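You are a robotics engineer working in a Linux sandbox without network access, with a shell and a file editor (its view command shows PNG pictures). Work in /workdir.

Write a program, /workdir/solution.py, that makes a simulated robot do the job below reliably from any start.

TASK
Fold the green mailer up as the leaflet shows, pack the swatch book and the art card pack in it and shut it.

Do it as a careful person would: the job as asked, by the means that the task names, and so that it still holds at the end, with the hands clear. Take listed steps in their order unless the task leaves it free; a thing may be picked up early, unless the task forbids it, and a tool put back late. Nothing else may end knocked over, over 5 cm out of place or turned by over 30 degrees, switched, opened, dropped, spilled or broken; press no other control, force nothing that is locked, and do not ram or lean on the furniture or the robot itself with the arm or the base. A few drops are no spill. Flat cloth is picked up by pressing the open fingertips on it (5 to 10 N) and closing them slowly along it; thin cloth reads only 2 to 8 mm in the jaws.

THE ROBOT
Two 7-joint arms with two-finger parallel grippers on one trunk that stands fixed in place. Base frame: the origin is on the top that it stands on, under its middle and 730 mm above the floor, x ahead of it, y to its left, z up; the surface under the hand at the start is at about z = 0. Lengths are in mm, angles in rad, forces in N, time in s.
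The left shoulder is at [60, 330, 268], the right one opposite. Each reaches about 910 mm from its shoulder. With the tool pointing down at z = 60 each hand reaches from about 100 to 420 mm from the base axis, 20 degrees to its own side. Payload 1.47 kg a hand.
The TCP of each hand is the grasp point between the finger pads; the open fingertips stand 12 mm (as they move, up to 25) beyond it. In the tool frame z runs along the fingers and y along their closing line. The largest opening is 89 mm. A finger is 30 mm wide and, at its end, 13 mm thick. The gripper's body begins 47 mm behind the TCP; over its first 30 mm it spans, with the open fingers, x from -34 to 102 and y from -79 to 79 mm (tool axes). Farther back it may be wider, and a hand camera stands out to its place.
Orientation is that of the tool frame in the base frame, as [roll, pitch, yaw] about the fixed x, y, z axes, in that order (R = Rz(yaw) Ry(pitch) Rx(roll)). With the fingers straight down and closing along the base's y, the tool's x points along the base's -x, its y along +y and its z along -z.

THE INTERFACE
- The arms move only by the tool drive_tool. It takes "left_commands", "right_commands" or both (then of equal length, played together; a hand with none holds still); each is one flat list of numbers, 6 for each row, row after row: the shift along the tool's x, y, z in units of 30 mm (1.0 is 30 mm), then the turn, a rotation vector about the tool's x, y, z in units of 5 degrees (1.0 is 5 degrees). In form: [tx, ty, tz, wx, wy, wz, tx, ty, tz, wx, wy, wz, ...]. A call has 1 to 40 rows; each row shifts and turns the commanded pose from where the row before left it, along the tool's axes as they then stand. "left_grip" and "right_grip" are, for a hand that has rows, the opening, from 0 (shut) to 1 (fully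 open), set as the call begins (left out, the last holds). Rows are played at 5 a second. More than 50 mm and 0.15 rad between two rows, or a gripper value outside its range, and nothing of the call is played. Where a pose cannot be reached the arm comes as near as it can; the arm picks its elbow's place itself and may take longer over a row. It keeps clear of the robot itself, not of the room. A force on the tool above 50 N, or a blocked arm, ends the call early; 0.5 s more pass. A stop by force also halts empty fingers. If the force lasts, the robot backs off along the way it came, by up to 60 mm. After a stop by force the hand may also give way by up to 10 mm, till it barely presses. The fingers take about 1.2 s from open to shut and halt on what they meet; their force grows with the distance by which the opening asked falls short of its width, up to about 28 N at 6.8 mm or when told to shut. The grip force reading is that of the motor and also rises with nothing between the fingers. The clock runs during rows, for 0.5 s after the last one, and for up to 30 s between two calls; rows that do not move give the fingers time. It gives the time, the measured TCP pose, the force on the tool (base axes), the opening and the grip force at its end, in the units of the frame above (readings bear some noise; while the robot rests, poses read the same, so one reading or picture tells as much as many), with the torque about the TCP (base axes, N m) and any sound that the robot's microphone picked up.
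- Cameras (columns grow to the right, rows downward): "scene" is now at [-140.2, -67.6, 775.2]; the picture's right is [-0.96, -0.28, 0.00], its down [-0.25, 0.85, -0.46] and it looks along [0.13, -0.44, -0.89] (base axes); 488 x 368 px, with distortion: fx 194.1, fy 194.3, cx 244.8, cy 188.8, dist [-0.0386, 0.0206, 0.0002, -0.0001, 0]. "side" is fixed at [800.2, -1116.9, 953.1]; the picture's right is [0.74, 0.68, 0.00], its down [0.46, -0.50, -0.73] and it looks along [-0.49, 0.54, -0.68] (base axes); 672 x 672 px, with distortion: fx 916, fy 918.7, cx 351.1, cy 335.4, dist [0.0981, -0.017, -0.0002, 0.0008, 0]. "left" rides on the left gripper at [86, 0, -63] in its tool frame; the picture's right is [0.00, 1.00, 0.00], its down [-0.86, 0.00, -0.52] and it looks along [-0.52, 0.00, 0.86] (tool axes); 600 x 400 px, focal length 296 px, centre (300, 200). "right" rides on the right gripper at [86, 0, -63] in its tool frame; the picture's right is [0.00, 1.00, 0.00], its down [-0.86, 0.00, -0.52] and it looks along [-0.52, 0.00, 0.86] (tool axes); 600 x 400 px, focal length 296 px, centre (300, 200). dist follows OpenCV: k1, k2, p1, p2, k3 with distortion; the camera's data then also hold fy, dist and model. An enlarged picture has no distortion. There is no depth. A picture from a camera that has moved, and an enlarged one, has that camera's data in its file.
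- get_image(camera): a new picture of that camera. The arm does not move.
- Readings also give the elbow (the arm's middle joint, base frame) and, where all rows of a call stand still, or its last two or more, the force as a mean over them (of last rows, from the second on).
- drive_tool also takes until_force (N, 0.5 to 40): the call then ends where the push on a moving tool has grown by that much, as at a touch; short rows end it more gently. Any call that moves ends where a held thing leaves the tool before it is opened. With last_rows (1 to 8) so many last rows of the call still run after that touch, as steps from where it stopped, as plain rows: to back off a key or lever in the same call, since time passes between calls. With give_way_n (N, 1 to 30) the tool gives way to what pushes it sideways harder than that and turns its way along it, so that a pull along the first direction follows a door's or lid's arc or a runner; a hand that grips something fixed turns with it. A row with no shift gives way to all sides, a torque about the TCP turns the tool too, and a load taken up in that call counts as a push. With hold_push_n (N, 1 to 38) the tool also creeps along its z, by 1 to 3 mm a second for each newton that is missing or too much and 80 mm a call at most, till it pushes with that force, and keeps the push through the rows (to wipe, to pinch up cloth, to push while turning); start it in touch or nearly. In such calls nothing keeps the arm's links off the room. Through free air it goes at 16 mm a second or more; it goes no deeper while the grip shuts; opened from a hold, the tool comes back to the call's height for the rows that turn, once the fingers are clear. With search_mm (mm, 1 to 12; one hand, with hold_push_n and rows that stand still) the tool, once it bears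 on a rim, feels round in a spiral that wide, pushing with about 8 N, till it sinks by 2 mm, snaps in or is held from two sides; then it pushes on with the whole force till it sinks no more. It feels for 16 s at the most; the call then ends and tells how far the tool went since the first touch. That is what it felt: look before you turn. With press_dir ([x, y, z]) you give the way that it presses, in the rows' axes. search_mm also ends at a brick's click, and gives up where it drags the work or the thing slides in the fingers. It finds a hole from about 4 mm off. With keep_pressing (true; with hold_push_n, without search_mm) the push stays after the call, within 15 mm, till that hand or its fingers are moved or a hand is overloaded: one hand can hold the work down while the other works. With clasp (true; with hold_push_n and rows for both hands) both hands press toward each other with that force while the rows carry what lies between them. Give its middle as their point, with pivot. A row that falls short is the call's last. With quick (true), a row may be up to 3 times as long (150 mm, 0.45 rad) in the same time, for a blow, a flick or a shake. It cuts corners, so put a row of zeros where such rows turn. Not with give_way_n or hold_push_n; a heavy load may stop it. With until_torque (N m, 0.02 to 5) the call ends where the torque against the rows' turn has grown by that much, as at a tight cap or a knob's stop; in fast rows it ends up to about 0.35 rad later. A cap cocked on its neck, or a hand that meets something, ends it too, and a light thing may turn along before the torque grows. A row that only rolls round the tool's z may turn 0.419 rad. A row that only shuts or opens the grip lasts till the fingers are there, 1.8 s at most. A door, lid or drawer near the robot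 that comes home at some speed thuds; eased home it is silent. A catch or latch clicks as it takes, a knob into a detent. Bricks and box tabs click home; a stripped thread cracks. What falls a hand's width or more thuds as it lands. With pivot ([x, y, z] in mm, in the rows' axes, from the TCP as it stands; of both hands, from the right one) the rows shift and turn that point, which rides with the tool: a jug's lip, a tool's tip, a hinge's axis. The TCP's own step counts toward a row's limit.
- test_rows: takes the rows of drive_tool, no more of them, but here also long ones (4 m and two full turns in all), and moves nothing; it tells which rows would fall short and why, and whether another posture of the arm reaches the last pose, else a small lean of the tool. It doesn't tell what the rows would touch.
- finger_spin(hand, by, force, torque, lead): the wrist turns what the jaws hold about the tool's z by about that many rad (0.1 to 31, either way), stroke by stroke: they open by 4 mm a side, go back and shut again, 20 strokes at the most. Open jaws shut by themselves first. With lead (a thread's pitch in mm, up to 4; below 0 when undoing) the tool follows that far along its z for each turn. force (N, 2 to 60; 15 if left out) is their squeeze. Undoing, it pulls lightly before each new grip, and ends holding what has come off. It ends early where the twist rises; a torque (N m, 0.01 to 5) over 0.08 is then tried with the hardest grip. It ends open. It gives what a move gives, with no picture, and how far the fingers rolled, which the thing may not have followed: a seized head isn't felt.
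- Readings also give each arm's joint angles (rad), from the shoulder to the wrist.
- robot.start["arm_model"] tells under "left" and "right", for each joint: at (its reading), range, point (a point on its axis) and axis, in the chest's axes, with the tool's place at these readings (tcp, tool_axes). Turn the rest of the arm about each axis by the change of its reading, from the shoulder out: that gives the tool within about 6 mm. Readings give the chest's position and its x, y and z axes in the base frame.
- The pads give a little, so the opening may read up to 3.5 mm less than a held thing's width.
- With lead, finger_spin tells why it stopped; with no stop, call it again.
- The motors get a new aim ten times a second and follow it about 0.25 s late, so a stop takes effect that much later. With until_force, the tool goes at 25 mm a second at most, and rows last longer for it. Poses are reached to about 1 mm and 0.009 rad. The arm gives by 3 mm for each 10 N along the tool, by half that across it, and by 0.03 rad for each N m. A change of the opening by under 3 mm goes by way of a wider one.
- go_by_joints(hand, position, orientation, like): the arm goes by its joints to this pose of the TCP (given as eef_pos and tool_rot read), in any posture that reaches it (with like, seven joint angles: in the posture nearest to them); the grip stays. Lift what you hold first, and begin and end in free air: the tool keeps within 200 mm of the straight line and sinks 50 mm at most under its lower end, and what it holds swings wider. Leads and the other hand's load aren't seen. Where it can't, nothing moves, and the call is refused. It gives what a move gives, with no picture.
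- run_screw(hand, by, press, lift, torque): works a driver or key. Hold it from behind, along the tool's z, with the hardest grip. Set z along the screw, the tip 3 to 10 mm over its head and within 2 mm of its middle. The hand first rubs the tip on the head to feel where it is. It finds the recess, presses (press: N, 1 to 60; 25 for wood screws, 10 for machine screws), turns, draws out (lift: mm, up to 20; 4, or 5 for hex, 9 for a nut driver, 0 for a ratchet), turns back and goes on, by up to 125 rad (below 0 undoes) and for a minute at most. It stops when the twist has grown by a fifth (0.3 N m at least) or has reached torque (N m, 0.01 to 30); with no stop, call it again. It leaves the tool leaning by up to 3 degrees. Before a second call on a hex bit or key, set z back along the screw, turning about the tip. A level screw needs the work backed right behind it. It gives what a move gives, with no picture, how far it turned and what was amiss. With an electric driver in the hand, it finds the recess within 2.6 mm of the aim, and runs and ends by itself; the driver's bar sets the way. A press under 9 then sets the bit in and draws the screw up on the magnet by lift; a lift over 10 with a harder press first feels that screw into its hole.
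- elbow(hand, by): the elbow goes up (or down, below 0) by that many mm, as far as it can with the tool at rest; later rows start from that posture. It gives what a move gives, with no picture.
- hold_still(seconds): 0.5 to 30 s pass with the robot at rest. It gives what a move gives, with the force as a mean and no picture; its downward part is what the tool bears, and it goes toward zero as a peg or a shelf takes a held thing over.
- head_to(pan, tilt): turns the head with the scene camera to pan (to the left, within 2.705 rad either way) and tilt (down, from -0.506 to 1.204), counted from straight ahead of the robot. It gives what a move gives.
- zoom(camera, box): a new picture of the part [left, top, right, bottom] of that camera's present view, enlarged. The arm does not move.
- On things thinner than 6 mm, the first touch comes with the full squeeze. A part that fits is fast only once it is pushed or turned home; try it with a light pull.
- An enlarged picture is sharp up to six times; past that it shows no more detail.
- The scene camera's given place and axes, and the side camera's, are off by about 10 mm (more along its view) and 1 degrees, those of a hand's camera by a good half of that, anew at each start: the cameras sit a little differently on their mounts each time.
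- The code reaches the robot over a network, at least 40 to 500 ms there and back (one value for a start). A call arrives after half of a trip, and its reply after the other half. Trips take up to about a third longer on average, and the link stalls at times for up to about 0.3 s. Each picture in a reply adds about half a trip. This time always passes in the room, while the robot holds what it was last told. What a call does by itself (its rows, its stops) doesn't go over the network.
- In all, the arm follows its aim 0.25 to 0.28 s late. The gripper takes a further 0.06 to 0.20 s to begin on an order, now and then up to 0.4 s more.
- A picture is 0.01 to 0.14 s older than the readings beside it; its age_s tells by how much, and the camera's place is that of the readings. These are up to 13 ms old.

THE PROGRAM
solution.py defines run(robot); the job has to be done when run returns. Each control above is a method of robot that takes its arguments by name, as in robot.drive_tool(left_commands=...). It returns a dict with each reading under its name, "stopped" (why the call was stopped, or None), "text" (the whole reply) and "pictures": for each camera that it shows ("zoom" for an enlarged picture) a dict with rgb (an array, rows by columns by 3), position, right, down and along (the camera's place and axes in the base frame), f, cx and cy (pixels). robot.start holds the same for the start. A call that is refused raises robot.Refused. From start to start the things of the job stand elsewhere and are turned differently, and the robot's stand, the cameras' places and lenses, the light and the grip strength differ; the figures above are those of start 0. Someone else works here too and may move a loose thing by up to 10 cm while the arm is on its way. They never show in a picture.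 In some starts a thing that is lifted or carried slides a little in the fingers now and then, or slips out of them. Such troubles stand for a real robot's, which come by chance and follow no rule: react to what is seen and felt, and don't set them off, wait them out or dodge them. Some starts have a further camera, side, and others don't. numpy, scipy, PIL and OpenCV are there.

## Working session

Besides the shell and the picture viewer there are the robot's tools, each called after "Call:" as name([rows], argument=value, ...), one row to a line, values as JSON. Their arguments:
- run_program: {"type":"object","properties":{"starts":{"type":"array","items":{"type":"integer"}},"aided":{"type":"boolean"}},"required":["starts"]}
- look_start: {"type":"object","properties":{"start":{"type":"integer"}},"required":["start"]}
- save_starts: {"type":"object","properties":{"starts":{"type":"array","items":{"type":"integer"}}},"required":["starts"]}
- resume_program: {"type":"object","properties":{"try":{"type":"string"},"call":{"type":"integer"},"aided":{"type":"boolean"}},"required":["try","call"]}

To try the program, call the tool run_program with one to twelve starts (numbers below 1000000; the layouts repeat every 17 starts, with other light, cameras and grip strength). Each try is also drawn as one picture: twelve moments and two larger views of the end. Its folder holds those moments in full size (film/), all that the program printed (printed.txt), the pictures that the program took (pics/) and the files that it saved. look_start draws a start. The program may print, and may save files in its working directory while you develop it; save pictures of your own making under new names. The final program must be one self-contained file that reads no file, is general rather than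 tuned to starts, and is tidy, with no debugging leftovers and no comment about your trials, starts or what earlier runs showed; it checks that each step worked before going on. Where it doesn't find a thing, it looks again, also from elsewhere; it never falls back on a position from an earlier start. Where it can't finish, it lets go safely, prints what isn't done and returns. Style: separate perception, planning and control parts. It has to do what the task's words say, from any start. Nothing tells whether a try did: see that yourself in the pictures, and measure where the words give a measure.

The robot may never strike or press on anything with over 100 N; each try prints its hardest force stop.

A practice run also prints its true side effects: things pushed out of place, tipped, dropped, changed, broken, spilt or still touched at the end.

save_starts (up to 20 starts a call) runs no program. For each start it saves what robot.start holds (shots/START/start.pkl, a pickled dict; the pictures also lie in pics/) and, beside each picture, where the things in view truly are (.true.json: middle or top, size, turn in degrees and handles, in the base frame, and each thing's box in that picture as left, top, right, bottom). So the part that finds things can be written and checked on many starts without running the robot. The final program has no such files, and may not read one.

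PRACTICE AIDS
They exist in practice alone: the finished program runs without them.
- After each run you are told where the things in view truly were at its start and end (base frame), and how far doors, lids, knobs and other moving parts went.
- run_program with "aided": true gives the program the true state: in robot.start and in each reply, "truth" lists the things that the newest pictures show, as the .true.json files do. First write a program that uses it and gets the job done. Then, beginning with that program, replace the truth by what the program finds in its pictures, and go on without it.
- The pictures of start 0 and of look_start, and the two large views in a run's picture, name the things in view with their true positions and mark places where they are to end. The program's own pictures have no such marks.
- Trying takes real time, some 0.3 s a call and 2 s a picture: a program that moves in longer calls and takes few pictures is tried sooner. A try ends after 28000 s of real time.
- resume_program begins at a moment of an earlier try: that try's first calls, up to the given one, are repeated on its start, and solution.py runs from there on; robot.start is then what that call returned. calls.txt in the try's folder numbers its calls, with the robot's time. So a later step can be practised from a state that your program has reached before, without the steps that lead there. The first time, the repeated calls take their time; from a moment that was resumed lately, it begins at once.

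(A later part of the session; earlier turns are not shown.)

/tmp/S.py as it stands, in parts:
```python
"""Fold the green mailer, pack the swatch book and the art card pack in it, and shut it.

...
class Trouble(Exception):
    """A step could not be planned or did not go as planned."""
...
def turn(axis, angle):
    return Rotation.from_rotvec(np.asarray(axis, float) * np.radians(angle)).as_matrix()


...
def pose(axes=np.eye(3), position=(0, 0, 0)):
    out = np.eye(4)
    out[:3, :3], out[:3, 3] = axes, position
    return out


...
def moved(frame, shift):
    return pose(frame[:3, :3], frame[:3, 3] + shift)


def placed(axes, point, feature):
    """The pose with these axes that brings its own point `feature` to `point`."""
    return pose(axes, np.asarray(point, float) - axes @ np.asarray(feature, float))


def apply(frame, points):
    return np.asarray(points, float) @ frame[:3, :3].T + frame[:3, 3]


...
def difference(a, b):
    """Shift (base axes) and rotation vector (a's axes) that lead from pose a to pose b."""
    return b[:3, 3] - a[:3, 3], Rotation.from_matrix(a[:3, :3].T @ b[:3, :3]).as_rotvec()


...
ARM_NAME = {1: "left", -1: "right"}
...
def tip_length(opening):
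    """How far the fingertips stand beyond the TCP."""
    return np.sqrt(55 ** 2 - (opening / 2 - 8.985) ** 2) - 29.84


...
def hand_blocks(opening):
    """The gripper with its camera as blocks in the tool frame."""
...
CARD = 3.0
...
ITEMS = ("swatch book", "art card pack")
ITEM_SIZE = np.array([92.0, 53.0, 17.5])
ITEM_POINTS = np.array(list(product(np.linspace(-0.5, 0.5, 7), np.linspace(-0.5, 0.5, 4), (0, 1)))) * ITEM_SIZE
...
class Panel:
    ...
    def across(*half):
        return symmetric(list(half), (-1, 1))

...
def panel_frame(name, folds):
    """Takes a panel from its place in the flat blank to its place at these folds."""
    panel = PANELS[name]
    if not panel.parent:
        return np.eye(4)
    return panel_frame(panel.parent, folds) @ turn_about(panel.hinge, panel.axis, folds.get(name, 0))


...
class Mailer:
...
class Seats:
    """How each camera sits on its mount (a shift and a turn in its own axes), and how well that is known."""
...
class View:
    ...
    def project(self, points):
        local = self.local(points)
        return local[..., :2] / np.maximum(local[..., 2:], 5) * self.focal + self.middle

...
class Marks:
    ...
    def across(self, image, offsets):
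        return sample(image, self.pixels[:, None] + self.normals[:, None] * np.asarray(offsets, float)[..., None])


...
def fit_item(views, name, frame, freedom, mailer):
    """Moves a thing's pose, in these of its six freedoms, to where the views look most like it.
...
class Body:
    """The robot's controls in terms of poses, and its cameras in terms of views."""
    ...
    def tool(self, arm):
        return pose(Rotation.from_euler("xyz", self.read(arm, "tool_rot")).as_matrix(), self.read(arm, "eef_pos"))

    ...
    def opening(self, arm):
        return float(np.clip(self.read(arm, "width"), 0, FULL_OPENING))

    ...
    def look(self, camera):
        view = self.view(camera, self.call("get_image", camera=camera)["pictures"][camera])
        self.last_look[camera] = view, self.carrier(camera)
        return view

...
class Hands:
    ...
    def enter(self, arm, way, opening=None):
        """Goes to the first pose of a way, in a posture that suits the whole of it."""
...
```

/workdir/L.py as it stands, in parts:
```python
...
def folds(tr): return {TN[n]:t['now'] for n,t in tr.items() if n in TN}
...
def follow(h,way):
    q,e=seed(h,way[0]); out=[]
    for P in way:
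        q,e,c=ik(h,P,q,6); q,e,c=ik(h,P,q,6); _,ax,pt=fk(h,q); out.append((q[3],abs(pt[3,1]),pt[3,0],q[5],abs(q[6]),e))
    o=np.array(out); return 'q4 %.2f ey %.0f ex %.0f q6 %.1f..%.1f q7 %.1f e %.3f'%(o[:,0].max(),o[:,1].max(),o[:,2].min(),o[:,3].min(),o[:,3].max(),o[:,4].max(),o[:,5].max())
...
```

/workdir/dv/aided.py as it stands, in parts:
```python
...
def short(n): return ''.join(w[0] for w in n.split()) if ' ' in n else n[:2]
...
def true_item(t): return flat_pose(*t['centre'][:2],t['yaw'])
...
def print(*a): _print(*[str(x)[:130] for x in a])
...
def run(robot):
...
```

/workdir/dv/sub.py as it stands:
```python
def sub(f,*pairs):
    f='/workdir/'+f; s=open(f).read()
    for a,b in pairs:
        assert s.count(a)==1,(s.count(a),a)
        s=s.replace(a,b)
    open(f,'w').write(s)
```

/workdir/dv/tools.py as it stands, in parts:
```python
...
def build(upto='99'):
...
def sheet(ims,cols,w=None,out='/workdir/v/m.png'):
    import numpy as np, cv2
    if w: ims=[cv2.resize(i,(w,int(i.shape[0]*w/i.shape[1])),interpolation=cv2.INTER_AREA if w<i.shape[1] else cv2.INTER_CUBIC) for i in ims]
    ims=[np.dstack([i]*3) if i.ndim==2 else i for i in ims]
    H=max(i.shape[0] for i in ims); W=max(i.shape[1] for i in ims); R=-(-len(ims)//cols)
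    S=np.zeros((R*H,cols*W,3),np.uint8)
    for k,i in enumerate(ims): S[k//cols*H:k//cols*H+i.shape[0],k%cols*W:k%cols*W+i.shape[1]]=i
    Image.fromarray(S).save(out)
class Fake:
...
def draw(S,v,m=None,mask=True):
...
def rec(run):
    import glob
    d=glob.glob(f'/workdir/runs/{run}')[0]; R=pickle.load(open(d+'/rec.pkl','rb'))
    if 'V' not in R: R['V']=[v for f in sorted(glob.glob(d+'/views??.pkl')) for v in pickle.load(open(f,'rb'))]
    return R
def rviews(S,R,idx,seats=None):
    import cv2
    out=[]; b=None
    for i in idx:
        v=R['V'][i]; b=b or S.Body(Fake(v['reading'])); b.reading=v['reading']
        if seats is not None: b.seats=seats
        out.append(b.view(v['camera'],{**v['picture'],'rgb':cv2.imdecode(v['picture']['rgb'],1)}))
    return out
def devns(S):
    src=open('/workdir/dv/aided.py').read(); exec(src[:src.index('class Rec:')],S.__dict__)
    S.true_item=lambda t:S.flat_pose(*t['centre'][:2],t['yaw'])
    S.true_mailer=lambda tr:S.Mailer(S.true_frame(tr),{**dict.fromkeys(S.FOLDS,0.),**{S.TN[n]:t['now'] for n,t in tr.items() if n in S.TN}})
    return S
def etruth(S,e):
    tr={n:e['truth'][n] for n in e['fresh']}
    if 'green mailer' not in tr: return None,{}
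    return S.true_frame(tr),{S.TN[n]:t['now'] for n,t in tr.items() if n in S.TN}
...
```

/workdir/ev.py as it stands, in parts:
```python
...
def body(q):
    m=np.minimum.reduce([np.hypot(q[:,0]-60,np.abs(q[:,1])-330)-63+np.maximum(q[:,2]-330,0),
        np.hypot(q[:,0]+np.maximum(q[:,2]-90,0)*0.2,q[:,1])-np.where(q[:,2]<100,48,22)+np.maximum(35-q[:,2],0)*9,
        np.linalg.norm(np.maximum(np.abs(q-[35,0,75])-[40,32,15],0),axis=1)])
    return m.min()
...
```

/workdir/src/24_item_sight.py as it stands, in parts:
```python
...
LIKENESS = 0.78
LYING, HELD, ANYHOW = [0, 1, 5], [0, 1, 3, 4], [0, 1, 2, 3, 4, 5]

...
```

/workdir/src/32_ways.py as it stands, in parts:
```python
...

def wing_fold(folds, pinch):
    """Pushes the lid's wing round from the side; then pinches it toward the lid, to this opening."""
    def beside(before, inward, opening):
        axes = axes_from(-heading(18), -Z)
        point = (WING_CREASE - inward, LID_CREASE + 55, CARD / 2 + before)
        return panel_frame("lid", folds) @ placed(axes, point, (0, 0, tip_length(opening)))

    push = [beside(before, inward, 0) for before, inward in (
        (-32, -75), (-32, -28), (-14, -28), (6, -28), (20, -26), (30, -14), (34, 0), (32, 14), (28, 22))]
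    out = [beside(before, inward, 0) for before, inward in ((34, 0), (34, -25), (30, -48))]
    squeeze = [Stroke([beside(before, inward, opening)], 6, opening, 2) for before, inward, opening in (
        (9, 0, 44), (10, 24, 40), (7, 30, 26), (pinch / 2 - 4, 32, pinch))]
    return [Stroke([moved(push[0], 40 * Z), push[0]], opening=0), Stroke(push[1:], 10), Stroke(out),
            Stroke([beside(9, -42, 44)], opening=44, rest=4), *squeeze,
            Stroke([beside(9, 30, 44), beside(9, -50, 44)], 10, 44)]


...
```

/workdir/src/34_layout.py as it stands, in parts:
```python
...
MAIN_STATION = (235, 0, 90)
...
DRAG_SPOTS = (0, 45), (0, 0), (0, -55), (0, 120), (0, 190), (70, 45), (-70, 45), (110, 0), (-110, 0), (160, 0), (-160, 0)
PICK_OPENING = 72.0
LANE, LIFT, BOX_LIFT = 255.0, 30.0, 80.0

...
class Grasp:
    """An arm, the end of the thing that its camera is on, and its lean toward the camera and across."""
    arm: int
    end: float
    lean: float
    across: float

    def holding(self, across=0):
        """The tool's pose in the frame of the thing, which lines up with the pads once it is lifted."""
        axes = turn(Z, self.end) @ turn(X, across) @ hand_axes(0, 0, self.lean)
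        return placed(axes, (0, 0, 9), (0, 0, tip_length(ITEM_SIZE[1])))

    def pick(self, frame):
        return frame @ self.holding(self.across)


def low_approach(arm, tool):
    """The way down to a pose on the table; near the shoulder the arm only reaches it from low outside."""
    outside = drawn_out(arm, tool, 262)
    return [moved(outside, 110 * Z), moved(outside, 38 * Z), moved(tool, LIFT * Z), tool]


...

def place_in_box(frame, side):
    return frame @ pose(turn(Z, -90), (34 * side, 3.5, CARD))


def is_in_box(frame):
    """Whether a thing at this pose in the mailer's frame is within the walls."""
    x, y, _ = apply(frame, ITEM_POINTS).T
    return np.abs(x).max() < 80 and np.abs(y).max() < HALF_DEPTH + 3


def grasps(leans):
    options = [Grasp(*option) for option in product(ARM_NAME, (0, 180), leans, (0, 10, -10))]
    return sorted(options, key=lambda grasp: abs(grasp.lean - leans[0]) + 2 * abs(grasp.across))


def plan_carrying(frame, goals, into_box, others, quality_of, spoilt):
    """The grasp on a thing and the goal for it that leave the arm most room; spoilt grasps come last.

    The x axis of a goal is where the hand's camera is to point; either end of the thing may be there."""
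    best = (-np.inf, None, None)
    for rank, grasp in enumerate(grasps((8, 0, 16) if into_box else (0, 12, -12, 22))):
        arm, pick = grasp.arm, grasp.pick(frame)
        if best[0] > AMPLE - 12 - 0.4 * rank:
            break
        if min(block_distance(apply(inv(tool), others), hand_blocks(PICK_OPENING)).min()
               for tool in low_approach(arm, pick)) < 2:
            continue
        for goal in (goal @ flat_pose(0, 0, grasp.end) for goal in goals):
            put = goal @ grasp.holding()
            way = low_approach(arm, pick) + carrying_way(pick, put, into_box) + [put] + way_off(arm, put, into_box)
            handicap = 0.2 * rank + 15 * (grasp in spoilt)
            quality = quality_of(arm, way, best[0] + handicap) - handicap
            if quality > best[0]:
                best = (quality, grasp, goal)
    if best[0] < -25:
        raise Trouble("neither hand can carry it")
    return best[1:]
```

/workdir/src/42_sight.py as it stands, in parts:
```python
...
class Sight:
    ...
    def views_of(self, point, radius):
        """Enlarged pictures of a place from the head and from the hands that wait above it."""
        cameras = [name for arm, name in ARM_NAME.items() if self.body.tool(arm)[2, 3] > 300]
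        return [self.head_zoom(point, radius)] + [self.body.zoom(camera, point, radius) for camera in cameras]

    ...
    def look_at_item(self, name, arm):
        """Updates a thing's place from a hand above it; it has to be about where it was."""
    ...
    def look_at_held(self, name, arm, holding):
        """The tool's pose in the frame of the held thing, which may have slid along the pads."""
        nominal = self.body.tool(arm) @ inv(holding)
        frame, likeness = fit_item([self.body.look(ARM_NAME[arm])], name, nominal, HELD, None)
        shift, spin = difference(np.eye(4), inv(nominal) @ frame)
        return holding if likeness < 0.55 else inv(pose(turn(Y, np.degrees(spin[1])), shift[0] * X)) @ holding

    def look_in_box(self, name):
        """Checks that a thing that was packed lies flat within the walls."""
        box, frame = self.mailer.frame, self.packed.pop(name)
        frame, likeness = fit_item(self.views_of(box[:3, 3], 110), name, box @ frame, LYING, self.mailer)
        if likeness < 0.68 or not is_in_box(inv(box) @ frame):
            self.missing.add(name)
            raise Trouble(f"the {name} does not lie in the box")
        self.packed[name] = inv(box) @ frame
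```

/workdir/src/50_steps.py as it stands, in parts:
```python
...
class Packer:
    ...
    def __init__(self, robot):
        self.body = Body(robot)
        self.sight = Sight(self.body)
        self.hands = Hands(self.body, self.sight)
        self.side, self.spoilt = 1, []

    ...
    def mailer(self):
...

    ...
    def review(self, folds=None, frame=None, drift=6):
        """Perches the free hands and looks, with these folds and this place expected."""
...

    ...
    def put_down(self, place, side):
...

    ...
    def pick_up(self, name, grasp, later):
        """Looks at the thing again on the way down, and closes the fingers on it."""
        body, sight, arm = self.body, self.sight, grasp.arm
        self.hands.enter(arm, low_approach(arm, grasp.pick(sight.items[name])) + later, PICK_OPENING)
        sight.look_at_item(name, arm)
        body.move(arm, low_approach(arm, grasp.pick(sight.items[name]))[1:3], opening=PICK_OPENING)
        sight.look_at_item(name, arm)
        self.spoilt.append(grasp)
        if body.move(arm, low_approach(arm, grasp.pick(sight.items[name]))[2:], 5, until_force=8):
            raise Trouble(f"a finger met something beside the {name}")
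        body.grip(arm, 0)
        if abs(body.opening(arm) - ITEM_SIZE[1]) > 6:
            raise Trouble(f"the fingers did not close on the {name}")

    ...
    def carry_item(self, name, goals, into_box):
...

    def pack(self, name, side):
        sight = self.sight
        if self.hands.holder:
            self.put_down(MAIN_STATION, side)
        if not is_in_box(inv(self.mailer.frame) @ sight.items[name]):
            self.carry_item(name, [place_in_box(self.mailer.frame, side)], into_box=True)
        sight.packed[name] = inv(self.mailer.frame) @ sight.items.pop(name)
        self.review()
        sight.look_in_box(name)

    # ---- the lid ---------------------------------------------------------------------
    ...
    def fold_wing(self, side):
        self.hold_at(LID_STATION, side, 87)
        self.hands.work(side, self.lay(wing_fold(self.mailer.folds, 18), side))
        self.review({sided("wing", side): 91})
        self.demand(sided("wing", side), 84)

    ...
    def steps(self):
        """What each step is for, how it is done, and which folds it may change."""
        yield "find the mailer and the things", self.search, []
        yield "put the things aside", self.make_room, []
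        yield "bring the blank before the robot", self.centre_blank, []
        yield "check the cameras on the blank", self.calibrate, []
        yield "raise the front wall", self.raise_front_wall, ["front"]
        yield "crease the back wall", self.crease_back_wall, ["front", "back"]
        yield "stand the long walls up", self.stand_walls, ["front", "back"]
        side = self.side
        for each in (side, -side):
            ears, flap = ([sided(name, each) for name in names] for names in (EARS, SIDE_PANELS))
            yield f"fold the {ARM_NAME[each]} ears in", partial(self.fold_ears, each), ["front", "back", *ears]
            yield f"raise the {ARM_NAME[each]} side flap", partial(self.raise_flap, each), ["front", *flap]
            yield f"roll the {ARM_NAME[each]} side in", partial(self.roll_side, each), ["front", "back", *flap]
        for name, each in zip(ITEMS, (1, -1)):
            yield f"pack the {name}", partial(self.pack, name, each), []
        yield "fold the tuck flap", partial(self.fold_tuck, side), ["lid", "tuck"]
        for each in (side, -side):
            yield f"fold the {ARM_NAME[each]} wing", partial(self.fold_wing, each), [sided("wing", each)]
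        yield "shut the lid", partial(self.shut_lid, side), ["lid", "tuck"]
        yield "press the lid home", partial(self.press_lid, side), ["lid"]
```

View /workdir/v/m.png

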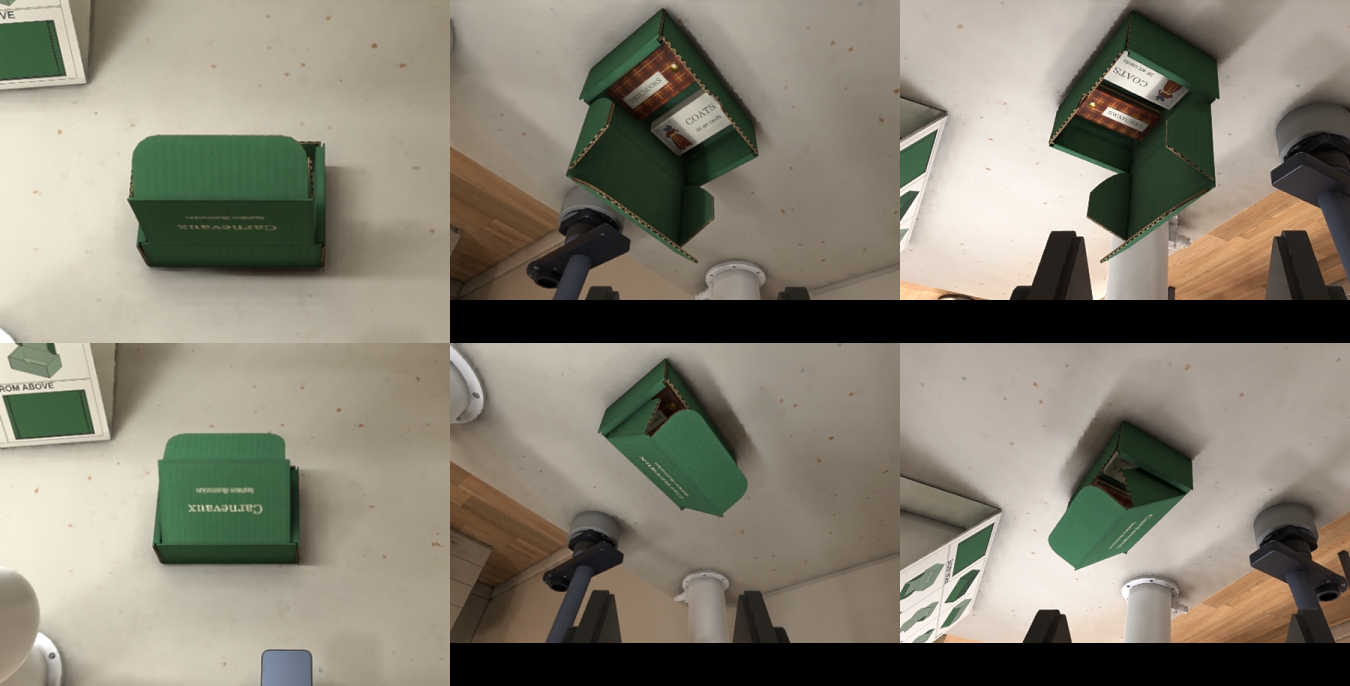

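```bash
cd /workdir; for s in 15 3; do echo $s; grep -E "fold the (tuck|left +|right) +drive" runs/080_start$s/log.txt | tail -48 | awk '$1>425' | cut -c1-75 | grep -vE " w(3|50) " | tail -33 | sed 's/fold the //; s/drive //' | paste - - - | sed 's/  */ /g'; done; cat > /tmp/a.py <<'E'
import sys; sys.path.insert(0,'/workdir/dv')
from tools import *
import numpy as np, cv2
S=devns(build('59'))
for run in('080_start15','080_start3'):
  R=rec(run)
  for k,e in enumerate(R['events']):
    if e['kind']=='observe' and any(w in e['step'] for w in('tuck','wing','lid')):
        F,f=etruth(S,e); print(run[-2:],k,e['step'][:16],{S.short(n):(round(f[n]) if n in f else None,round(e['result'][1][n])) for n in('lid','tuck','wing left','wing right')})
E
python3 /tmp/a.py
```

```text
15
438 tuck r p[254, -126, 214] w54 F[0, 0, 1][0, 1, 0] 	439 tuck r p[254, -126, 214] w54 F[0, 0, 0][0, 0, 0] 	440 tuck r p[213, -68, 199] w54 F[0, 0, 0][0, 0, 0] 
441 tuck r p[212, -68, 199] w4 F[-1, 0, 1][-1, 0, 0] 	444 tuck r p[217, -66, 182] w27 F[1, 0, 0][0, 0, 1] 	445 tuck r p[269, -140, 183] w27 F[0, 1, 0][1, -1, -1] 
450 right r p[238, -172, 159] w0 F[0, 0, 0][-1, -1, 0] 	451 WIDE460[-0.2, 0.1, 0.1, 2.7, 0.8, 1.5, -3.0] right r p[2	452 right r p[237, -63, 130] w0 F[-9, 10, 10][5, -14, 3] 
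453 right r p[274, -116, 130] w0 F[1, 1, 3][1, 0, -1] 	454 right r p[252, -121, 125] w43 F[0, 2, 3][0, -1, -1] 	455 right r p[229, -86, 126] w44 F[-2, 3, 4][2, -3, 0] 
456 right r p[215, -66, 126] w40 F[-2, 2, 3][2, -2, 1] 	457 right r p[211, -63, 127] w26 F[-2, 2, 4][2, -1, 0] 	458 right r p[208, -62, 126] w19 F[-2, 2, 3][2, 0, -2] 
459 right r p[257, -127, 126] w45 F[0, 1, 4][-1, 0, 0] 	464 left l p[290, 49, 50] w44 F[0, 0, 0][0, 0, 0] 	465 left l p[325, 60, 134] w44 F[0, 0, 1][1, 0, 0] 
480 left l p[255, 165, 165] w0 F[0, 0, -1][0, 1, 4] 	481 left l p[254, 165, 126] w0 F[0, 0, 0][0, -2, 6] 	482 left l p[249, 51, 127] w0 F[1, 1, 0][-2, 0, 4] 
483 left l p[289, 107, 128] w0 F[0, -1, 0][-3, -2, 11] 	484 left l p[269, 113, 127] w44 F[0, 0, -1][-1, -1, 6] 	485 left l p[244, 80, 125] w44 F[1, 0, 0][-1, -2, 4] 
486 left l p[232, 59, 126] w40 F[1, -1, -1][-1, -2, 3] 	487 left l p[227, 57, 126] w26 F[1, 0, -1][-2, -1, 9] 	488 left l p[224, 56, 126] w18 F[1, 0, 0][-1, -2, 5] 
489 left l p[273, 118, 126] w44 F[0, 0, 0][2, 0, 2] 		
3
488 tuck l p[247, 126, 213] w54 F[0, 1, 0][-1, 0, -1] 	489 tuck l p[247, 126, 214] w54 F[1, 0, 0][1, 0, -2] 	490 tuck l p[207, 68, 196] w54 F[-1, 0, 0][0, 0, -2] 
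494 tuck l p[218, 61, 182] w27 F[0, 0, 0][0, 0, -2] 	495 tuck l p[271, 137, 180] w27 F[0, 0, 0][1, 0, 0] 	500 left l p[234, 170, 160] w0 F[0, 0, 0][0, -1, 0] 
501 WIDE463[-0.3, 0.1, 0.2, 2.7, 0.8, 1.5, -3.0] left l p[2	502 left l p[231, 61, 130] w0 F[3, 11, 3][-7, -9, 4] 	503 left l p[267, 112, 128] w0 F[0, -1, 0][0, 0, -2] 
504 left l p[248, 118, 124] w43 F[1, 0, -1][0, 0, -2] 	505 left l p[224, 85, 126] w44 F[2, 2, -1][-2, -1, -1] 	506 left l p[212, 65, 126] w40 F[2, 2, 1][-2, -2, -1] 
507 left l p[206, 62, 126] w26 F[2, 1, 0][-2, -1, 0] 	508 left l p[204, 62, 126] w19 F[1, -1, 0][-2, -1, -1] 	509 left l p[250, 126, 125] w43 F[0, 1, 0][0, -2, 0] 
516 right r p[291, -45, 49] w44 F[0, -1, 0][0, 0, 0] 	517 right r p[325, -52, 133] w44 F[0, 0, 0][0, 0, 0] 	523 right l p[324, 67, 135] w49 F[0, 0, 0][0, 0, 1] 
526 right l p[294, 54, 51] w49 F[1, 0, 0][-1, 2, 0] 	532 right r p[253, -163, 166] w0 F[-1, 2, 9][0, 1, 0] 	533 right r p[252, -162, 126] w0 F[1, -1, 3][0, 0, 0] 
534 right r p[246, -51, 127] w0 F[-3, 2, 2][3, -1, 1] 	535 right r p[287, -107, 125] w0 F[-2, 1, 2][0, 0, 0] 	536 right r p[269, -113, 124] w44 F[1, 1, 2][0, 0, -1] 
537 right r p[242, -78, 125] w44 F[0, 1, 0][1, 0, 1] 	538 right r p[230, -58, 126] w40 F[0, 1, 0][2, -1, 0] 	539 right r p[224, -55, 127] w26 F[-2, 1, 0][1, 0, 1] 
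540 right r p[222, -55, 127] w18 F[-1, 0, 1][0, -1, 0] 	541 right r p[272, -120, 126] w44 F[1, 1, 0][0, 0, 0] 	
15 54 fold the tuck fl {'li': (3, 3), 'tu': (None, 0), 'wl': (0, 0), 'wr': (None, 1)}
15 55 fold the tuck fl {'li': (-1, 0), 'tu': (None, 64), 'wl': (0, 0), 'wr': (None, 1)}
15 56 fold the right w {'li': (-1, -2), 'tu': (None, 53), 'wl': (0, 0), 'wr': (None, 108)}
15 57 fold the left wi {'li': (-1, 0), 'tu': (49, 48), 'wl': (0, 0), 'wr': (93, 96)}
15 59 fold the left wi {'li': (-1, -2), 'tu': (None, 51), 'wl': (None, 0), 'wr': (93, 96)}
15 60 fold the left wi {'li': (-1, 0), 'tu': (None, 51), 'wl': (None, 89), 'wr': (93, 96)}
15 61 shut the lid {'li': (-1, 0), 'tu': (49, 50), 'wl': (84, 85), 'wr': (93, 94)}
15 63 shut the lid {'li': (47, 47), 'tu': (65, 64), 'wl': (88, 90), 'wr': (93, 96)}
15 64 shut the lid {'li': (47, 49), 'tu': (65, 63), 'wl': (88, 92), 'wr': (93, 97)}
15 66 shut the lid {'li': (47, 49), 'tu': (81, 80), 'wl': (88, 92), 'wr': (93, 97)}
15 67 shut the lid {'li': (47, 48), 'tu': (81, 79), 'wl': (88, 92), 'wr': (93, 97)}
15 69 shut the lid {'li': (47, 47), 'tu': (81, 81), 'wl': (88, 90), 'wr': (93, 96)}
t3 60 fold the tuck fl {'li': (0, 0), 'tu': (None, 0), 'wl': (None, 1), 'wr': (0, 0)}
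t3 61 fold the tuck fl {'li': (-2, -1), 'tu': (None, 61), 'wl': (None, 1), 'wr': (0, 0)}
t3 62 fold the left wi {'li': (-1, -3), 'tu': (None, 50), 'wl': (None, 115), 'wr': (0, 0)}
t3 63 fold the right w {'li': (-1, 3), 'tu': (48, 44), 'wl': (93, 113), 'wr': (0, 0)}
t3 65 fold the right w {'li': (-1, -1), 'tu': (None, 49), 'wl': (93, 113), 'wr': (None, 0)}
t3 66 fold the right w {'li': (-1, 0), 'tu': (None, 49), 'wl': (93, 113), 'wr': (None, 90)}
t3 67 shut the lid {'li': (-1, 3), 'tu': (48, 46), 'wl': (93, 98), 'wr': (85, 87)}
t3 69 shut the lid {'li': (88, 86), 'tu': (91, 86), 'wl': (None, 98), 'wr': (89, 87)}
t3 71 press the lid ho {'li': (91, 85), 'tu': (88, 85), 'wl': (None, 98), 'wr': (89, 87)}
```

```bash
cd /workdir; sed -n '/^== s13/,/^== s16/p' runs/080_start3/log.txt | grep -vE "go_by" | cut -c1-135 | sed 's/pack the //; s/stopped in row/sir/' | head -62; cat > /tmp/a.py <<'E'
import sys; sys.path.insert(0,'/workdir/dv')
from tools import *
import numpy as np, cv2
S=devns(build('59'))
R=rec('080_start3'); ims=[]
for k in (46,52,54):
    e=R['events'][k]; seats=S.Seats(); seats.values=e['seats']; v=rviews(S,R,e['views'],seats)[0]; name,arm,holding=e['args']
    b=S.Body(Fake(R['V'][e['views'][0]]['reading'])); nominal=b.tool(arm)@S.inv(holding)
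    fr,l=S.fit_item([v],name,nominal,S.HELD,None); print(k,l,S.difference(nominal,fr),{n:e['truth'][n]['centre'] for n in S.ITEMS+('green mailer',)},nominal[:3,3])
    im=draw(S,v,S.Mailer(*e['guess']),False)
    for p in v.project(S.apply(fr,S.ITEM_POINTS)): cv2.circle(im,tuple(int(x) for x in p),1,(0,255,255),-1)
    ims.append(im)
sheet(ims,3,500)
E
python3 /tmp/a.py
```

```text
== s13 @361 roll the right side in F32 (214,28,105) fel89 fr88 il92 tl88 ol90 bel89 ba85 fer89 ir86 tr93 
396  swatc drive l p[290, 52, 50] w3 F[0, 0, 0][0, 0, 0]  
397  swatc drive l p[290, 52, 50] w44 F[0, 0, 0][0, 0, 0]  
398  swatc drive l p[325, 62, 137] w44 F[0, 0, 0][0, -1, 1]  
-- e42 observe  s0.91 -1.1,-0.6,-0.2   6s
404  swatc drive r p[247, -621, 140] w72 F[0, 0, 0][0, -1, 1]  
-- e43 look_at_item  swa 1.0,0.9,-0.5  2s
406  swatc drive r p[247, -618, 60] w72 F[0, 0, -1][-1, 1, 1]  
-- e44 look_at_item  swa 1.7,1.3,-0.7  2s
408  swatc drive r p[248, -620, 29] w72 F[0, 0, -1][0, 1, 0]  
409  swatc drive r p[248, -620, 30] w52 F[1, 0, 0][0, 0, -1]  
-- e45 confirm  -1.1,-0.3,-0.4   3s
412  swatc drive r p[238, 34, 111] w52 F[0, 0, 0][0, 0, -1]  
-- e46 look_at_held  swa 18.9,0.8,-0.0  2s
414  swatc drive r p[227, 34, 112] w52 F[0, 0, 0][2, 0, -1]  
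415  swatc drive r p[226, 34, 43] w52 F[0, 0, 1][0, 0, 0] sir 20 (right hand): the force on the tool change 
416  swatc drive r p[226, 34, 43] w58 F[0, 0, 0][-1, 0, 0]  
417  swatc drive r p[228, 35, 136] w58 F[0, 0, -1][1, -1, 0]  
-- e47 observe  s0.94 -0.6,-0.9,-0.3   5s
-- e48 look_in_box  swa 0.1,0.0,-0.3  6s
== s14 @395 swatch book F2 (220,11,91) tl88 tr93 fel89 fer89 ol90 il92 or90 ir86 
428  art c drive r p[255, 288, 142] w72 F[0, 1, 0][0, 0, 0]  
-- e49 look_at_item  art -2.0,-0.7,0.0  2s
430  art c drive r p[258, 288, 61] w72 F[-1, 0, 0][0, 0, 0]  
-- e50 look_at_item  art -2.8,-1.0,-0.3  2s
432  art c drive r p[258, 290, 30] w72 F[0, 0, 0][0, 0, 1]  
433  art c drive r p[258, 290, 30] w54 F[0, 0, 0][0, -1, 0]  
-- e51 confirm  -0.6,-0.9,-0.3   3s
436  art c drive r p[221, -26, 115] w54 F[0, 0, 0][0, 0, 0]  
-- e52 look_at_held  art -2.2,0.4,-0.7  2s
438  art c drive r p[220, -26, 114] w54 F[0, 0, 0][0, 0, -1]  
439  art c drive r p[220, -25, 45] w54 F[1, 0, 0][-1, 0, 1] sir 20 (right hand): the force on the tool change 
440  art c drive r p[220, -24, 114] w54 F[0, 0, 0][0, -1, 0]  
-- e53 look_at_held  art -2.3,-0.1,0.0  2s
442  art c drive r p[220, -24, 113] w54 F[0, 0, 0][1, 0, 0]  
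443  art c drive r p[220, -23, 45] w54 F[0, 0, 0][0, 0, 1] sir 20 (right hand): the force on the tool change 
444  art c drive r p[221, -26, 113] w54 F[0, 0, 0][1, 0, 0]  
-- e54 look_at_held  art -1.8,0.3,0.5  2s
446  art c drive r p[221, -25, 114] w54 F[-1, 0, 1][0, 0, -1]  
447  art c drive r p[222, -26, 45] w54 F[-1, 0, 0][0, -1, 0] sir 19 (right hand): the force on the tool change 
448  art c drive r p[220, -22, 114] w54 F[-1, 0, 1][0, -1, 0]  
== s15 @424 art card pack F2 (221,11,91) tr93 ir86 or90 ber89 fer89 ba85 fr88 tl88 il92 TROUBLE the art card pack does not go 
452  art c drive r p[220, -22, 41] w54 F[0, 0, -1][0, 0, -1] sir 28 (right hand): the force on the tool change 
453  art c drive r p[220, -22, 41] w64 F[-1, 0, 0][0, 1, 0]  
454  art c drive r p[231, -21, 116] w64 F[0, -1, -1][-1, 0, -1]  
-- e55 observe  s0.91 -0.8,-0.3,-0.1   5s
-- e56 find_missing  swa -3.1,-13.3,-5.3 art 1.5,2.4,0.2  5s
-- e57 observe  s0.95 -0.7,-0.5,-0.1   9s
-- e58 look_in_box  art 1.1,0.3,1.0  5s
== s16 @471 art card pack F0 (221,9,90) tl88 tr93 fel89 fer89 ol90 il92 or90 ir86 
46 0.5879775429664308 (array([17.61, -0.65,  1.63]), array([-0.06, -0.2 ,  0.  ])) {'swatch book': [231.0, 33.0, 82.0], 'art card pack': [253.0, 290.0, 9.0], 'green mailer': [233.0, 10.0, 2.0]} [232.3   33.85  80.78]
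52 0.8803195197686101 (array([ 0.21,  0.69, -0.01]), array([0.01, 0.  , 0.  ])) {'swatch book': [214.0, 34.0, 12.0], 'art card pack': [216.0, -26.0, 93.0], 'green mailer': [220.0, 11.0, 2.0]} [218.02 -26.37  84.12]
54 0.878972927733508 (array([ 0.12,  0.8 , -0.  ]), array([ 0.01, -0.  ,  0.  ])) {'swatch book': [215.0, 35.0, 12.0], 'art card pack': [216.0, -26.0, 92.0], 'green mailer': [221.0, 11.0, 2.0]} [217.63 -26.28  82.34]
```

View /workdir/v/m.png

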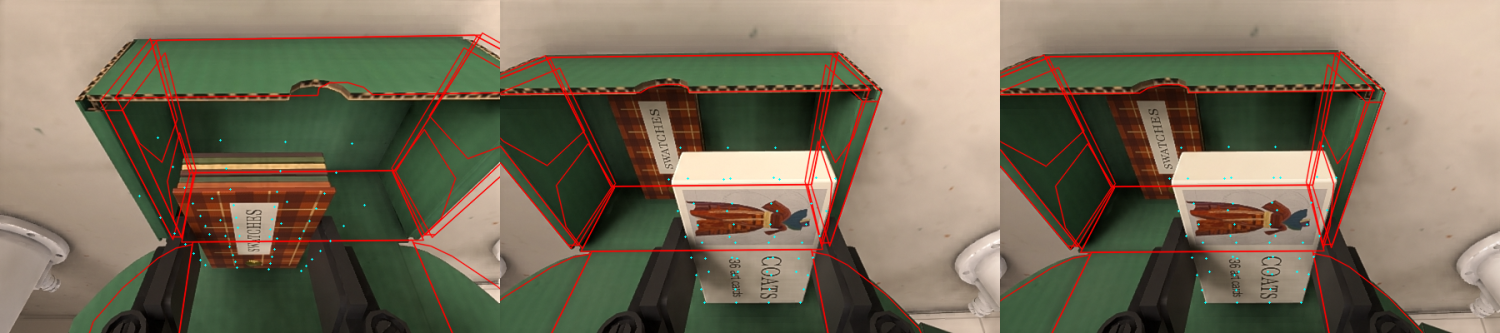

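```bash
cd /workdir; cat > /tmp/a.py <<'E'
import sys; sys.path.insert(0,'/workdir/dv')
from tools import *
import numpy as np, cv2
S=devns(build('59'))
for d in sorted(glob.glob('/workdir/runs/079_*')+glob.glob('/workdir/runs/080_*')):
  R=rec(d.split('/')[-1])
  for k,e in enumerate(R['events']):
    if e['kind']!='look_at_held' or e['args'][0] not in e['fresh']: continue
    seats=S.Seats(); seats.values=e['seats']; v=rviews(S,R,e['views'],seats)[0]; name,arm,holding=e['args']
    b=S.Body(Fake(R['V'][e['views'][0]]['reading'])); nominal=b.tool(arm)@S.inv(holding)
    t=S.apply(S.inv(nominal),e['truth'][name]['centre'])-[0,0,8.75]; o=f"{d[-5:]} {e['step'][:4]} {name[:3]} true {t[0]:5.1f},{t[2]:5.1f}"
    for free in(S.HELD,[0,1,2,4],[0,1,2,3,4]):
        fr,l=S.fit_item([v],name,nominal,free,None); c=S.apply(S.inv(nominal)@fr,[0,0,8.75])-[0,0,8.75]
        o+=f" | {l:.2f} {c[0]-t[0]:5.1f},{c[2]-t[2]:5.1f} {np.degrees(S.difference(nominal,fr)[1][1]):4.0f}"
    print(o)
E
python3 /tmp/a.py; grep -B3 -A1 "== s10" runs/080_start22/log.txt | cut -c1-150
```

```text
tart1 put  art true  -1.3, -0.7 | 0.90   3.6,  0.7    2 | 0.90   2.7,  0.1    1 | 0.91   3.7,  0.8    1
art11 put  art true   0.6, -0.6 | 0.83   2.8,  0.6    2 | 0.84   4.8,  2.7    0 | 0.84   4.5,  2.3    1
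art13 put  art true   1.5, -0.3 | 0.85  -1.0,  0.3    2 | 0.85   2.0,  2.9    0 | 0.85   1.2,  2.4    0
tart4 put  art true   5.7, -0.8 | 0.86  -4.2,  0.8   -0 | 0.86  -2.3,  2.4   -1 | 0.86  -3.0,  1.7   -1
tart5 put  art true  -0.2,  0.5 | 0.88  -0.6, -0.5    0 | 0.87  -1.5, -2.1    3 | 0.87  -5.6, -6.6    6
tart5 put  swa true  -0.7, -1.0 | 0.70   1.4,  0.9   -0 | 0.56   2.9,  2.6   -0 | 0.70   5.1,  3.3   -2
tart7 put  art true   8.1, -0.9 | 0.83  -9.4,  0.9   -2 | 0.84  -6.7,  1.3   -1 | 0.85  -6.7,  1.3   -0
tart0 put  swa true   1.0,  0.5 | 0.89  -2.3, -0.5    0 | 0.90  -0.3,  0.9   -1 | 0.90  -0.6,  0.6   -0
tart0 put  art true  -4.2, -0.5 | 0.86   1.6,  0.5    0 | 0.86   8.4, -3.7   -2 | 0.86   3.9, -0.8   -0
art10 put  art true   2.3, -0.9 | 0.80  -0.2,  1.0   -2 | 0.79  -9.4,  5.5    0 | 0.84  -8.2,  6.1   -0
art15 put  art true   4.2, -0.4 | 0.81 -10.2,  0.5   -1 | 0.81  -8.5,  1.5   -2 | 0.84  -2.1,  3.7   -0
art15 pack swa true   1.8, -1.0 | 0.87  -5.3,  1.0   -0 | 0.89   1.7, -2.6   -2 | 0.88   1.7, -2.6   -2
art15 pack art true  -2.5,  0.6 | 0.90  -0.0, -0.6   -1 | 0.89  -4.9, -2.7   -1 | 0.89  -4.9, -2.7   -1
tart2 put  art true   4.0, -0.5 | 0.82  -5.1,  0.5    3 | 0.66  -6.4, -0.7    6 | 0.83  -1.2,  2.7    2
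art22 put  art true   3.2, -0.8 | 0.86  -1.3,  0.6    4 | 0.85  -3.5, -1.5    3 | 0.86   0.7,  2.9    3
art22 put  swa true   1.8,  1.0 | 0.93  -1.9, -1.0    2 | 0.93  -1.7, -1.5    2 | 0.93  -1.9, -1.1    2
tart3 put  art true   3.5, -0.6 | 0.92  -2.1,  0.7    2 | 0.90  -6.6, -5.5    6 | 0.90  -6.2, -5.1    6
tart3 pack swa true  -1.3, -7.5 | 0.59  17.2,  9.0  -11 | 0.80  -4.9, -2.9   -7 | 0.81  -4.9, -2.9   -7
tart3 pack art true   2.0,  0.1 | 0.88  -2.2, -0.1    0 | 0.89   2.7, -3.4   -2 | 0.89   3.8, -4.2   -2
tart3 pack art true   2.0, -0.2 | 0.88  -2.3,  0.2    0 | 0.89   2.3, -2.8   -1 | 0.89   2.0, -2.6   -1
tart3 pack art true   1.7,  0.9 | 0.88  -1.8, -0.9   -0 | 0.90   2.9, -4.0   -2 | 0.90   2.7, -3.8   -1
tart7 put  art true   8.3, -0.6 | 0.84  -7.9,  0.6   -0 | 0.84  -7.0,  1.1   -1 | 0.85  -7.2,  1.1   -1
tart9 put  art true   0.2, -1.0 | 0.82   3.2,  1.0   -0 | 0.83   0.5, -0.5    0 | 0.82   0.1, -0.5   -0
320  roll the right drive r p[242, -56, 87] w14 F[0, 5, 1][-5, -9, 25]  
321  roll the right drive r p[240, -51, 147] w4 F[0, 1, 1][1, -1, -1]  
322  roll the right go_by r p[322, -95, 250] w0 F[1, 0, 0][13, -4, 7] stopped (right hand): the held thing left the tool; the comm 
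== s10 @284 roll the right side in F27 (214,27,105) fr88 ol2 ba75 bel-13 fer89 or51 ber79 TROUBLE stopped (right hand): the held thing left the tool v
326  roll the right drive r p[333, -98, 324] w0 F[0, 0, 1][0, 0, 0]  
```

```bash
cd /workdir; python3 - <<'E'
import sys; sys.path.insert(0,'dv')
from sub import sub
sub('src/32_ways.py',
('''def wing_fold(folds, pinch):
    """Pushes the lid's wing round from the side; then pinches it toward the lid, to this opening."""''','''def wing_fold(folds):
    """Pushes the lid's wing round from the side, which draws the back wall upright; then pinches it to the lid."""'''),
('''        return panel_frame("lid", folds) @ placed(axes, point, (0, 0, tip_length(opening)))

    push''','''        return panel_frame("lid", {"back": 90, "lid": folds["lid"]}) @ placed(axes, point, (0, 0, tip_length(opening)))

    push'''),
("(-32, -75), (-32, -28), (-14, -28)","(-42, -75), (-42, -28), (-14, -28)"),
("(pinch / 2 - 4, 32, pinch))]","(2, 32, 12.5))]"))
sub('src/34_layout.py',
("PICK_OPENING = 72.0\nLANE, LIFT, BOX_LIFT = 255.0, 30.0, 80.0","LANE, LIFT, BOX_LIFT = 255.0, 30.0, 95.0"),
('''    """An arm, the end of the thing that its camera is on, and its lean toward the camera and across."""''','''    """An arm, the end of the thing that its camera is on, its lean toward the camera and across, and its opening."""'''),
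("    across: float\n","    across: float\n    opening: float\n"),
('''def place_in_box(frame, side):
    return frame @ pose(turn(Z, -90), (34 * side, 3.5, CARD))
''','''def place_in_box(packed):
    """Where a thing goes in the mailer's frame: a finger's width from the side wall and from what is packed."""
    other = next((frame[0, 3] for frame in packed.values()), -34)
    return pose(turn(Z, -90), (-np.sign(other) * np.clip(68 - abs(other), 30, 39), 3.5, CARD))
'''),
('''def grasps(leans):
    options = [Grasp(*option) for option in product(ARM_NAME, (0, 180), leans, (0, 10, -10))]
    return sorted(options, key=lambda grasp: abs(grasp.lean - leans[0]) + 2 * abs(grasp.across))
''','''def lies_well(frame, is_first):
    """Whether a thing in the box leaves room for the wings, the tuck flap and the thing that is to follow."""
    x, y, _ = apply(frame, ITEM_POINTS).T
    return is_in_box(frame) and np.abs(x).max() < 70 and y.min() > -48.5 and (abs(frame[0, 3]) > 28 or not is_first)


def grasps(leans):
    options = [Grasp(*option) for option in product(ARM_NAME, (0, 180), leans, (0, 10, -10), (72, 60))]
    return sorted(options, key=lambda grasp: (-grasp.opening, abs(grasp.lean - leans[0]) + 2 * abs(grasp.across)))
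'''),
('''hand_blocks(PICK_OPENING)).min()
               for tool in low_approach(arm, pick)) < 2:''','''hand_blocks(grasp.opening)).min()
               for tool in low_approach(arm, pick)) < (grasp.opening - 56) / 8:'''))
sub('src/42_sight.py',
('''        nominal = self.body.tool(arm) @ inv(holding)
        frame, likeness = fit_item([self.body.look(ARM_NAME[arm])], name, nominal, HELD, None)
        shift, spin = difference(np.eye(4), inv(nominal) @ frame)
        return holding if likeness < 0.55 else inv(pose(turn(Y, np.degrees(spin[1])), shift[0] * X)) @ holding
''','''        nominal, views = self.body.tool(arm) @ inv(holding), [self.body.look(ARM_NAME[arm])]
        frame, likeness = fit_item(views, name, nominal, HELD, None)
        if likeness < LIKENESS:
            frame, likeness = max((frame, likeness), fit_item(views, name, nominal, SLID, None), key=lambda fit: fit[1])
        slide = apply(inv(nominal) @ frame, ITEM_SIZE[2] / 2 * Z) - ITEM_SIZE[2] / 2 * Z
        beyond_doubt = (slide - np.clip(slide, -3, 3)) * [1, 0, 1]
        return holding if likeness < 0.65 else moved(holding, -beyond_doubt)
'''),
('''        """The tool's pose in the frame of the held thing, which may have slid along the pads."""''','''        """The tool's pose in the frame of the held thing, which may have slid between the pads."""'''),
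('''        """Checks that a thing that was packed lies flat within the walls."""
        box, frame = self.mailer.frame, self.packed.pop(name)
        frame, likeness = fit_item(self.views_of(box[:3, 3], 110), name, box @ frame, LYING, self.mailer)
        if likeness < 0.68 or not is_in_box(inv(box) @ frame):
            self.missing.add(name)
            raise Trouble(f"the {name} does not lie in the box")
        self.packed[name] = inv(box) @ frame
''','''        """Checks that a thing lies flat within the walls, and gives its pose in the mailer's frame."""
        box = self.mailer.frame
        frame, likeness = fit_item(self.views_of(box[:3, 3], 110), name, self.items[name], LYING, self.mailer)
        self.items[name] = frame
        if likeness < 0.68 or not is_in_box(inv(box) @ frame):
            self.missing.add(name)
            raise Trouble(f"the {name} does not lie in the box")
        return inv(box) @ frame
'''))
sub('src/24_item_sight.py',("LYING, HELD, ANYHOW = [0, 1, 5], [0, 1, 3, 4], [0, 1, 2, 3, 4, 5]","LYING, HELD, SLID = [0, 1, 5], [0, 1, 3, 4], [0, 1, 2, 3, 4]"))
sub('src/50_steps.py',
("self.side, self.spoilt = 1, []","self.side, self.spoilt, self.packings = 1, [], 0"),
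('''        self.hands.enter(arm, low_approach(arm, grasp.pick(sight.items[name])) + later, PICK_OPENING)
''','''        self.spoilt.append(grasp)
        self.hands.enter(arm, low_approach(arm, grasp.pick(sight.items[name])) + later, grasp.opening)
'''),
("[1:3], opening=PICK_OPENING)\n        sight.look_at_item(name, arm)\n        self.spoilt.append(grasp)\n","[1:3], opening=grasp.opening)\n        sight.look_at_item(name, arm)\n"),
('''    def pack(self, name, side):
        sight = self.sight
        if self.hands.holder:
            self.put_down(MAIN_STATION, side)
        if not is_in_box(inv(self.mailer.frame) @ sight.items[name]):
            self.carry_item(name, [place_in_box(self.mailer.frame, side)], into_box=True)
        sight.packed[name] = inv(self.mailer.frame) @ sight.items.pop(name)
        self.review()
        sight.look_in_box(name)
''','''    def pack(self, name):
        """Puts a thing in the box. If it comes to lie badly it is set anew, but only twice for that reason."""
        sight = self.sight

        def will_do(frame):
            return lies_well(frame, not sight.packed) or self.packings > 2 and is_in_box(frame)

        if self.hands.holder:
            self.put_down(MAIN_STATION, self.side)
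        if not will_do(inv(self.mailer.frame) @ sight.items[name]):
            self.packings += 1
            self.carry_item(name, [self.mailer.frame @ place_in_box(sight.packed)], into_box=True)
            self.review()
        in_box = sight.look_in_box(name)
        if not will_do(in_box):
            raise Trouble(f"the {name} lies badly in the box")
        sight.packed[name], self.packings = in_box, 0
        del sight.items[name]
'''),
('''        for name, each in zip(ITEMS, (1, -1)):
            yield f"pack the {name}", partial(self.pack, name, each), []''','''        for name in ITEMS:
            yield f"pack the {name}", partial(self.pack, name), []'''),
("wing_fold(self.mailer.folds, 18)","wing_fold(self.mailer.folds)"))
E
grep -n "ANYHOW\|PICK_OPENING" src/*.py dv/*.py; cat > /tmp/a.py <<'E'
import sys; sys.path.insert(0,'/workdir/dv')
from tools import *
import numpy as np, cv2
S=devns(build('59'))
for run in('080_start15','080_start3'):
  R=rec(run)
  for k,e in enumerate(R['events']):
    if e['kind'] in('observe',) and k>44:
        F,f=etruth(S,e)
        if F is not None: print(run[-2:],k,e['step'][:16],F[:2,3].round(),[(S.inv(F)@S.true_item(e['truth'][n]))[:2,3].round(1).tolist() for n in S.ITEMS if n in e['fresh']])
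E
python3 /tmp/a.py | head -18;  sed -n '/^== s12/,/^== s13/p' runs/080_start15/log.txt | grep -A6 "look_at_held" | cut -c1-100
```

```text
dv/t_item2.py:24:            f6,q6=S.fit_item(V,n,fr,S.ANYHOW,m if e['kind']!='held' else None); d=S.inv(F)@fr; d6=S.inv(F)@f6
15 45 pack the swatch  [235.   3.] [[33.7, 6.5], [-294.5, -29.9]]
15 51 pack the art car [235.   0.] [[39.0, 5.5], [-32.0, 2.8]]
15 54 fold the tuck fl [223.  30.] [[39.3, 5.3], [-32.1, 3.0]]
15 55 fold the tuck fl [223.  30.] [[39.7, 6.0], [-33.1, 3.2]]
15 56 fold the right w [223.  30.] [[39.3, 5.3], [-32.1, 3.0]]
15 57 fold the left wi [234.  -4.] [[39.1, 4.7], [-33.0, 2.9]]
15 59 fold the left wi [222. -28.] [[38.9, 5.5], [-32.6, 3.3]]
15 60 fold the left wi [222. -29.] [[39.2, 5.4], [-32.3, 2.9]]
15 61 shut the lid [236.  74.] [[38.9, 5.6], [-32.1, 3.0]]
15 63 shut the lid [265.  75.] [[42.4, 5.6], [-34.6, 5.2]]
15 64 shut the lid [265.  75.] [[42.4, 5.6], [-34.6, 5.2]]
15 66 shut the lid [210.  75.] [[43.9, 5.1], [-36.1, 5.6]]
15 67 shut the lid [210.  75.] [[43.9, 5.1], [-36.1, 5.6]]
15 69 shut the lid [152.  76.] [[45.1, 4.0], [-38.9, 3.0]]
t3 47 pack the swatch  [220.  11.] [[23.4, 5.7], [278.9, -36.4]]
t3 55 pack the art car [221.   9.] [[36.7, 4.4], [-33.3, 5.9]]
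t3 57 pack the art car [221.   9.] [[36.7, 4.4], [-33.3, 5.9]]
t3 60 fold the tuck fl [220. -32.] [[36.3, 4.1], [-33.1, 5.7]]
-- e44 look_at_held  swa -5.3,-0.1,0.3  2s
391  pack the swatc drive l p[235, 34, 115] w52 F[-1, 0, -1][1, 1, 0]  
392  pack the swatc drive l p[235, 34, 38] w52 F[-1, 0, 0][0, 0, 0] stopped in row 21 (left hand): t
393  pack the swatc drive l p[235, 34, 38] w58 F[0, 0, 0][1, 0, -1]  
394  pack the swatc drive l p[235, 36, 132] w58 F[0, 0, 0][0, 0, 0]  
395  pack the swatc go_by l p[359, 188, 381] w58 F[0, 0, 0][1, 0, -1]  
-- e45 observe  s0.94 0.3,-0.2,0.1   5s
```

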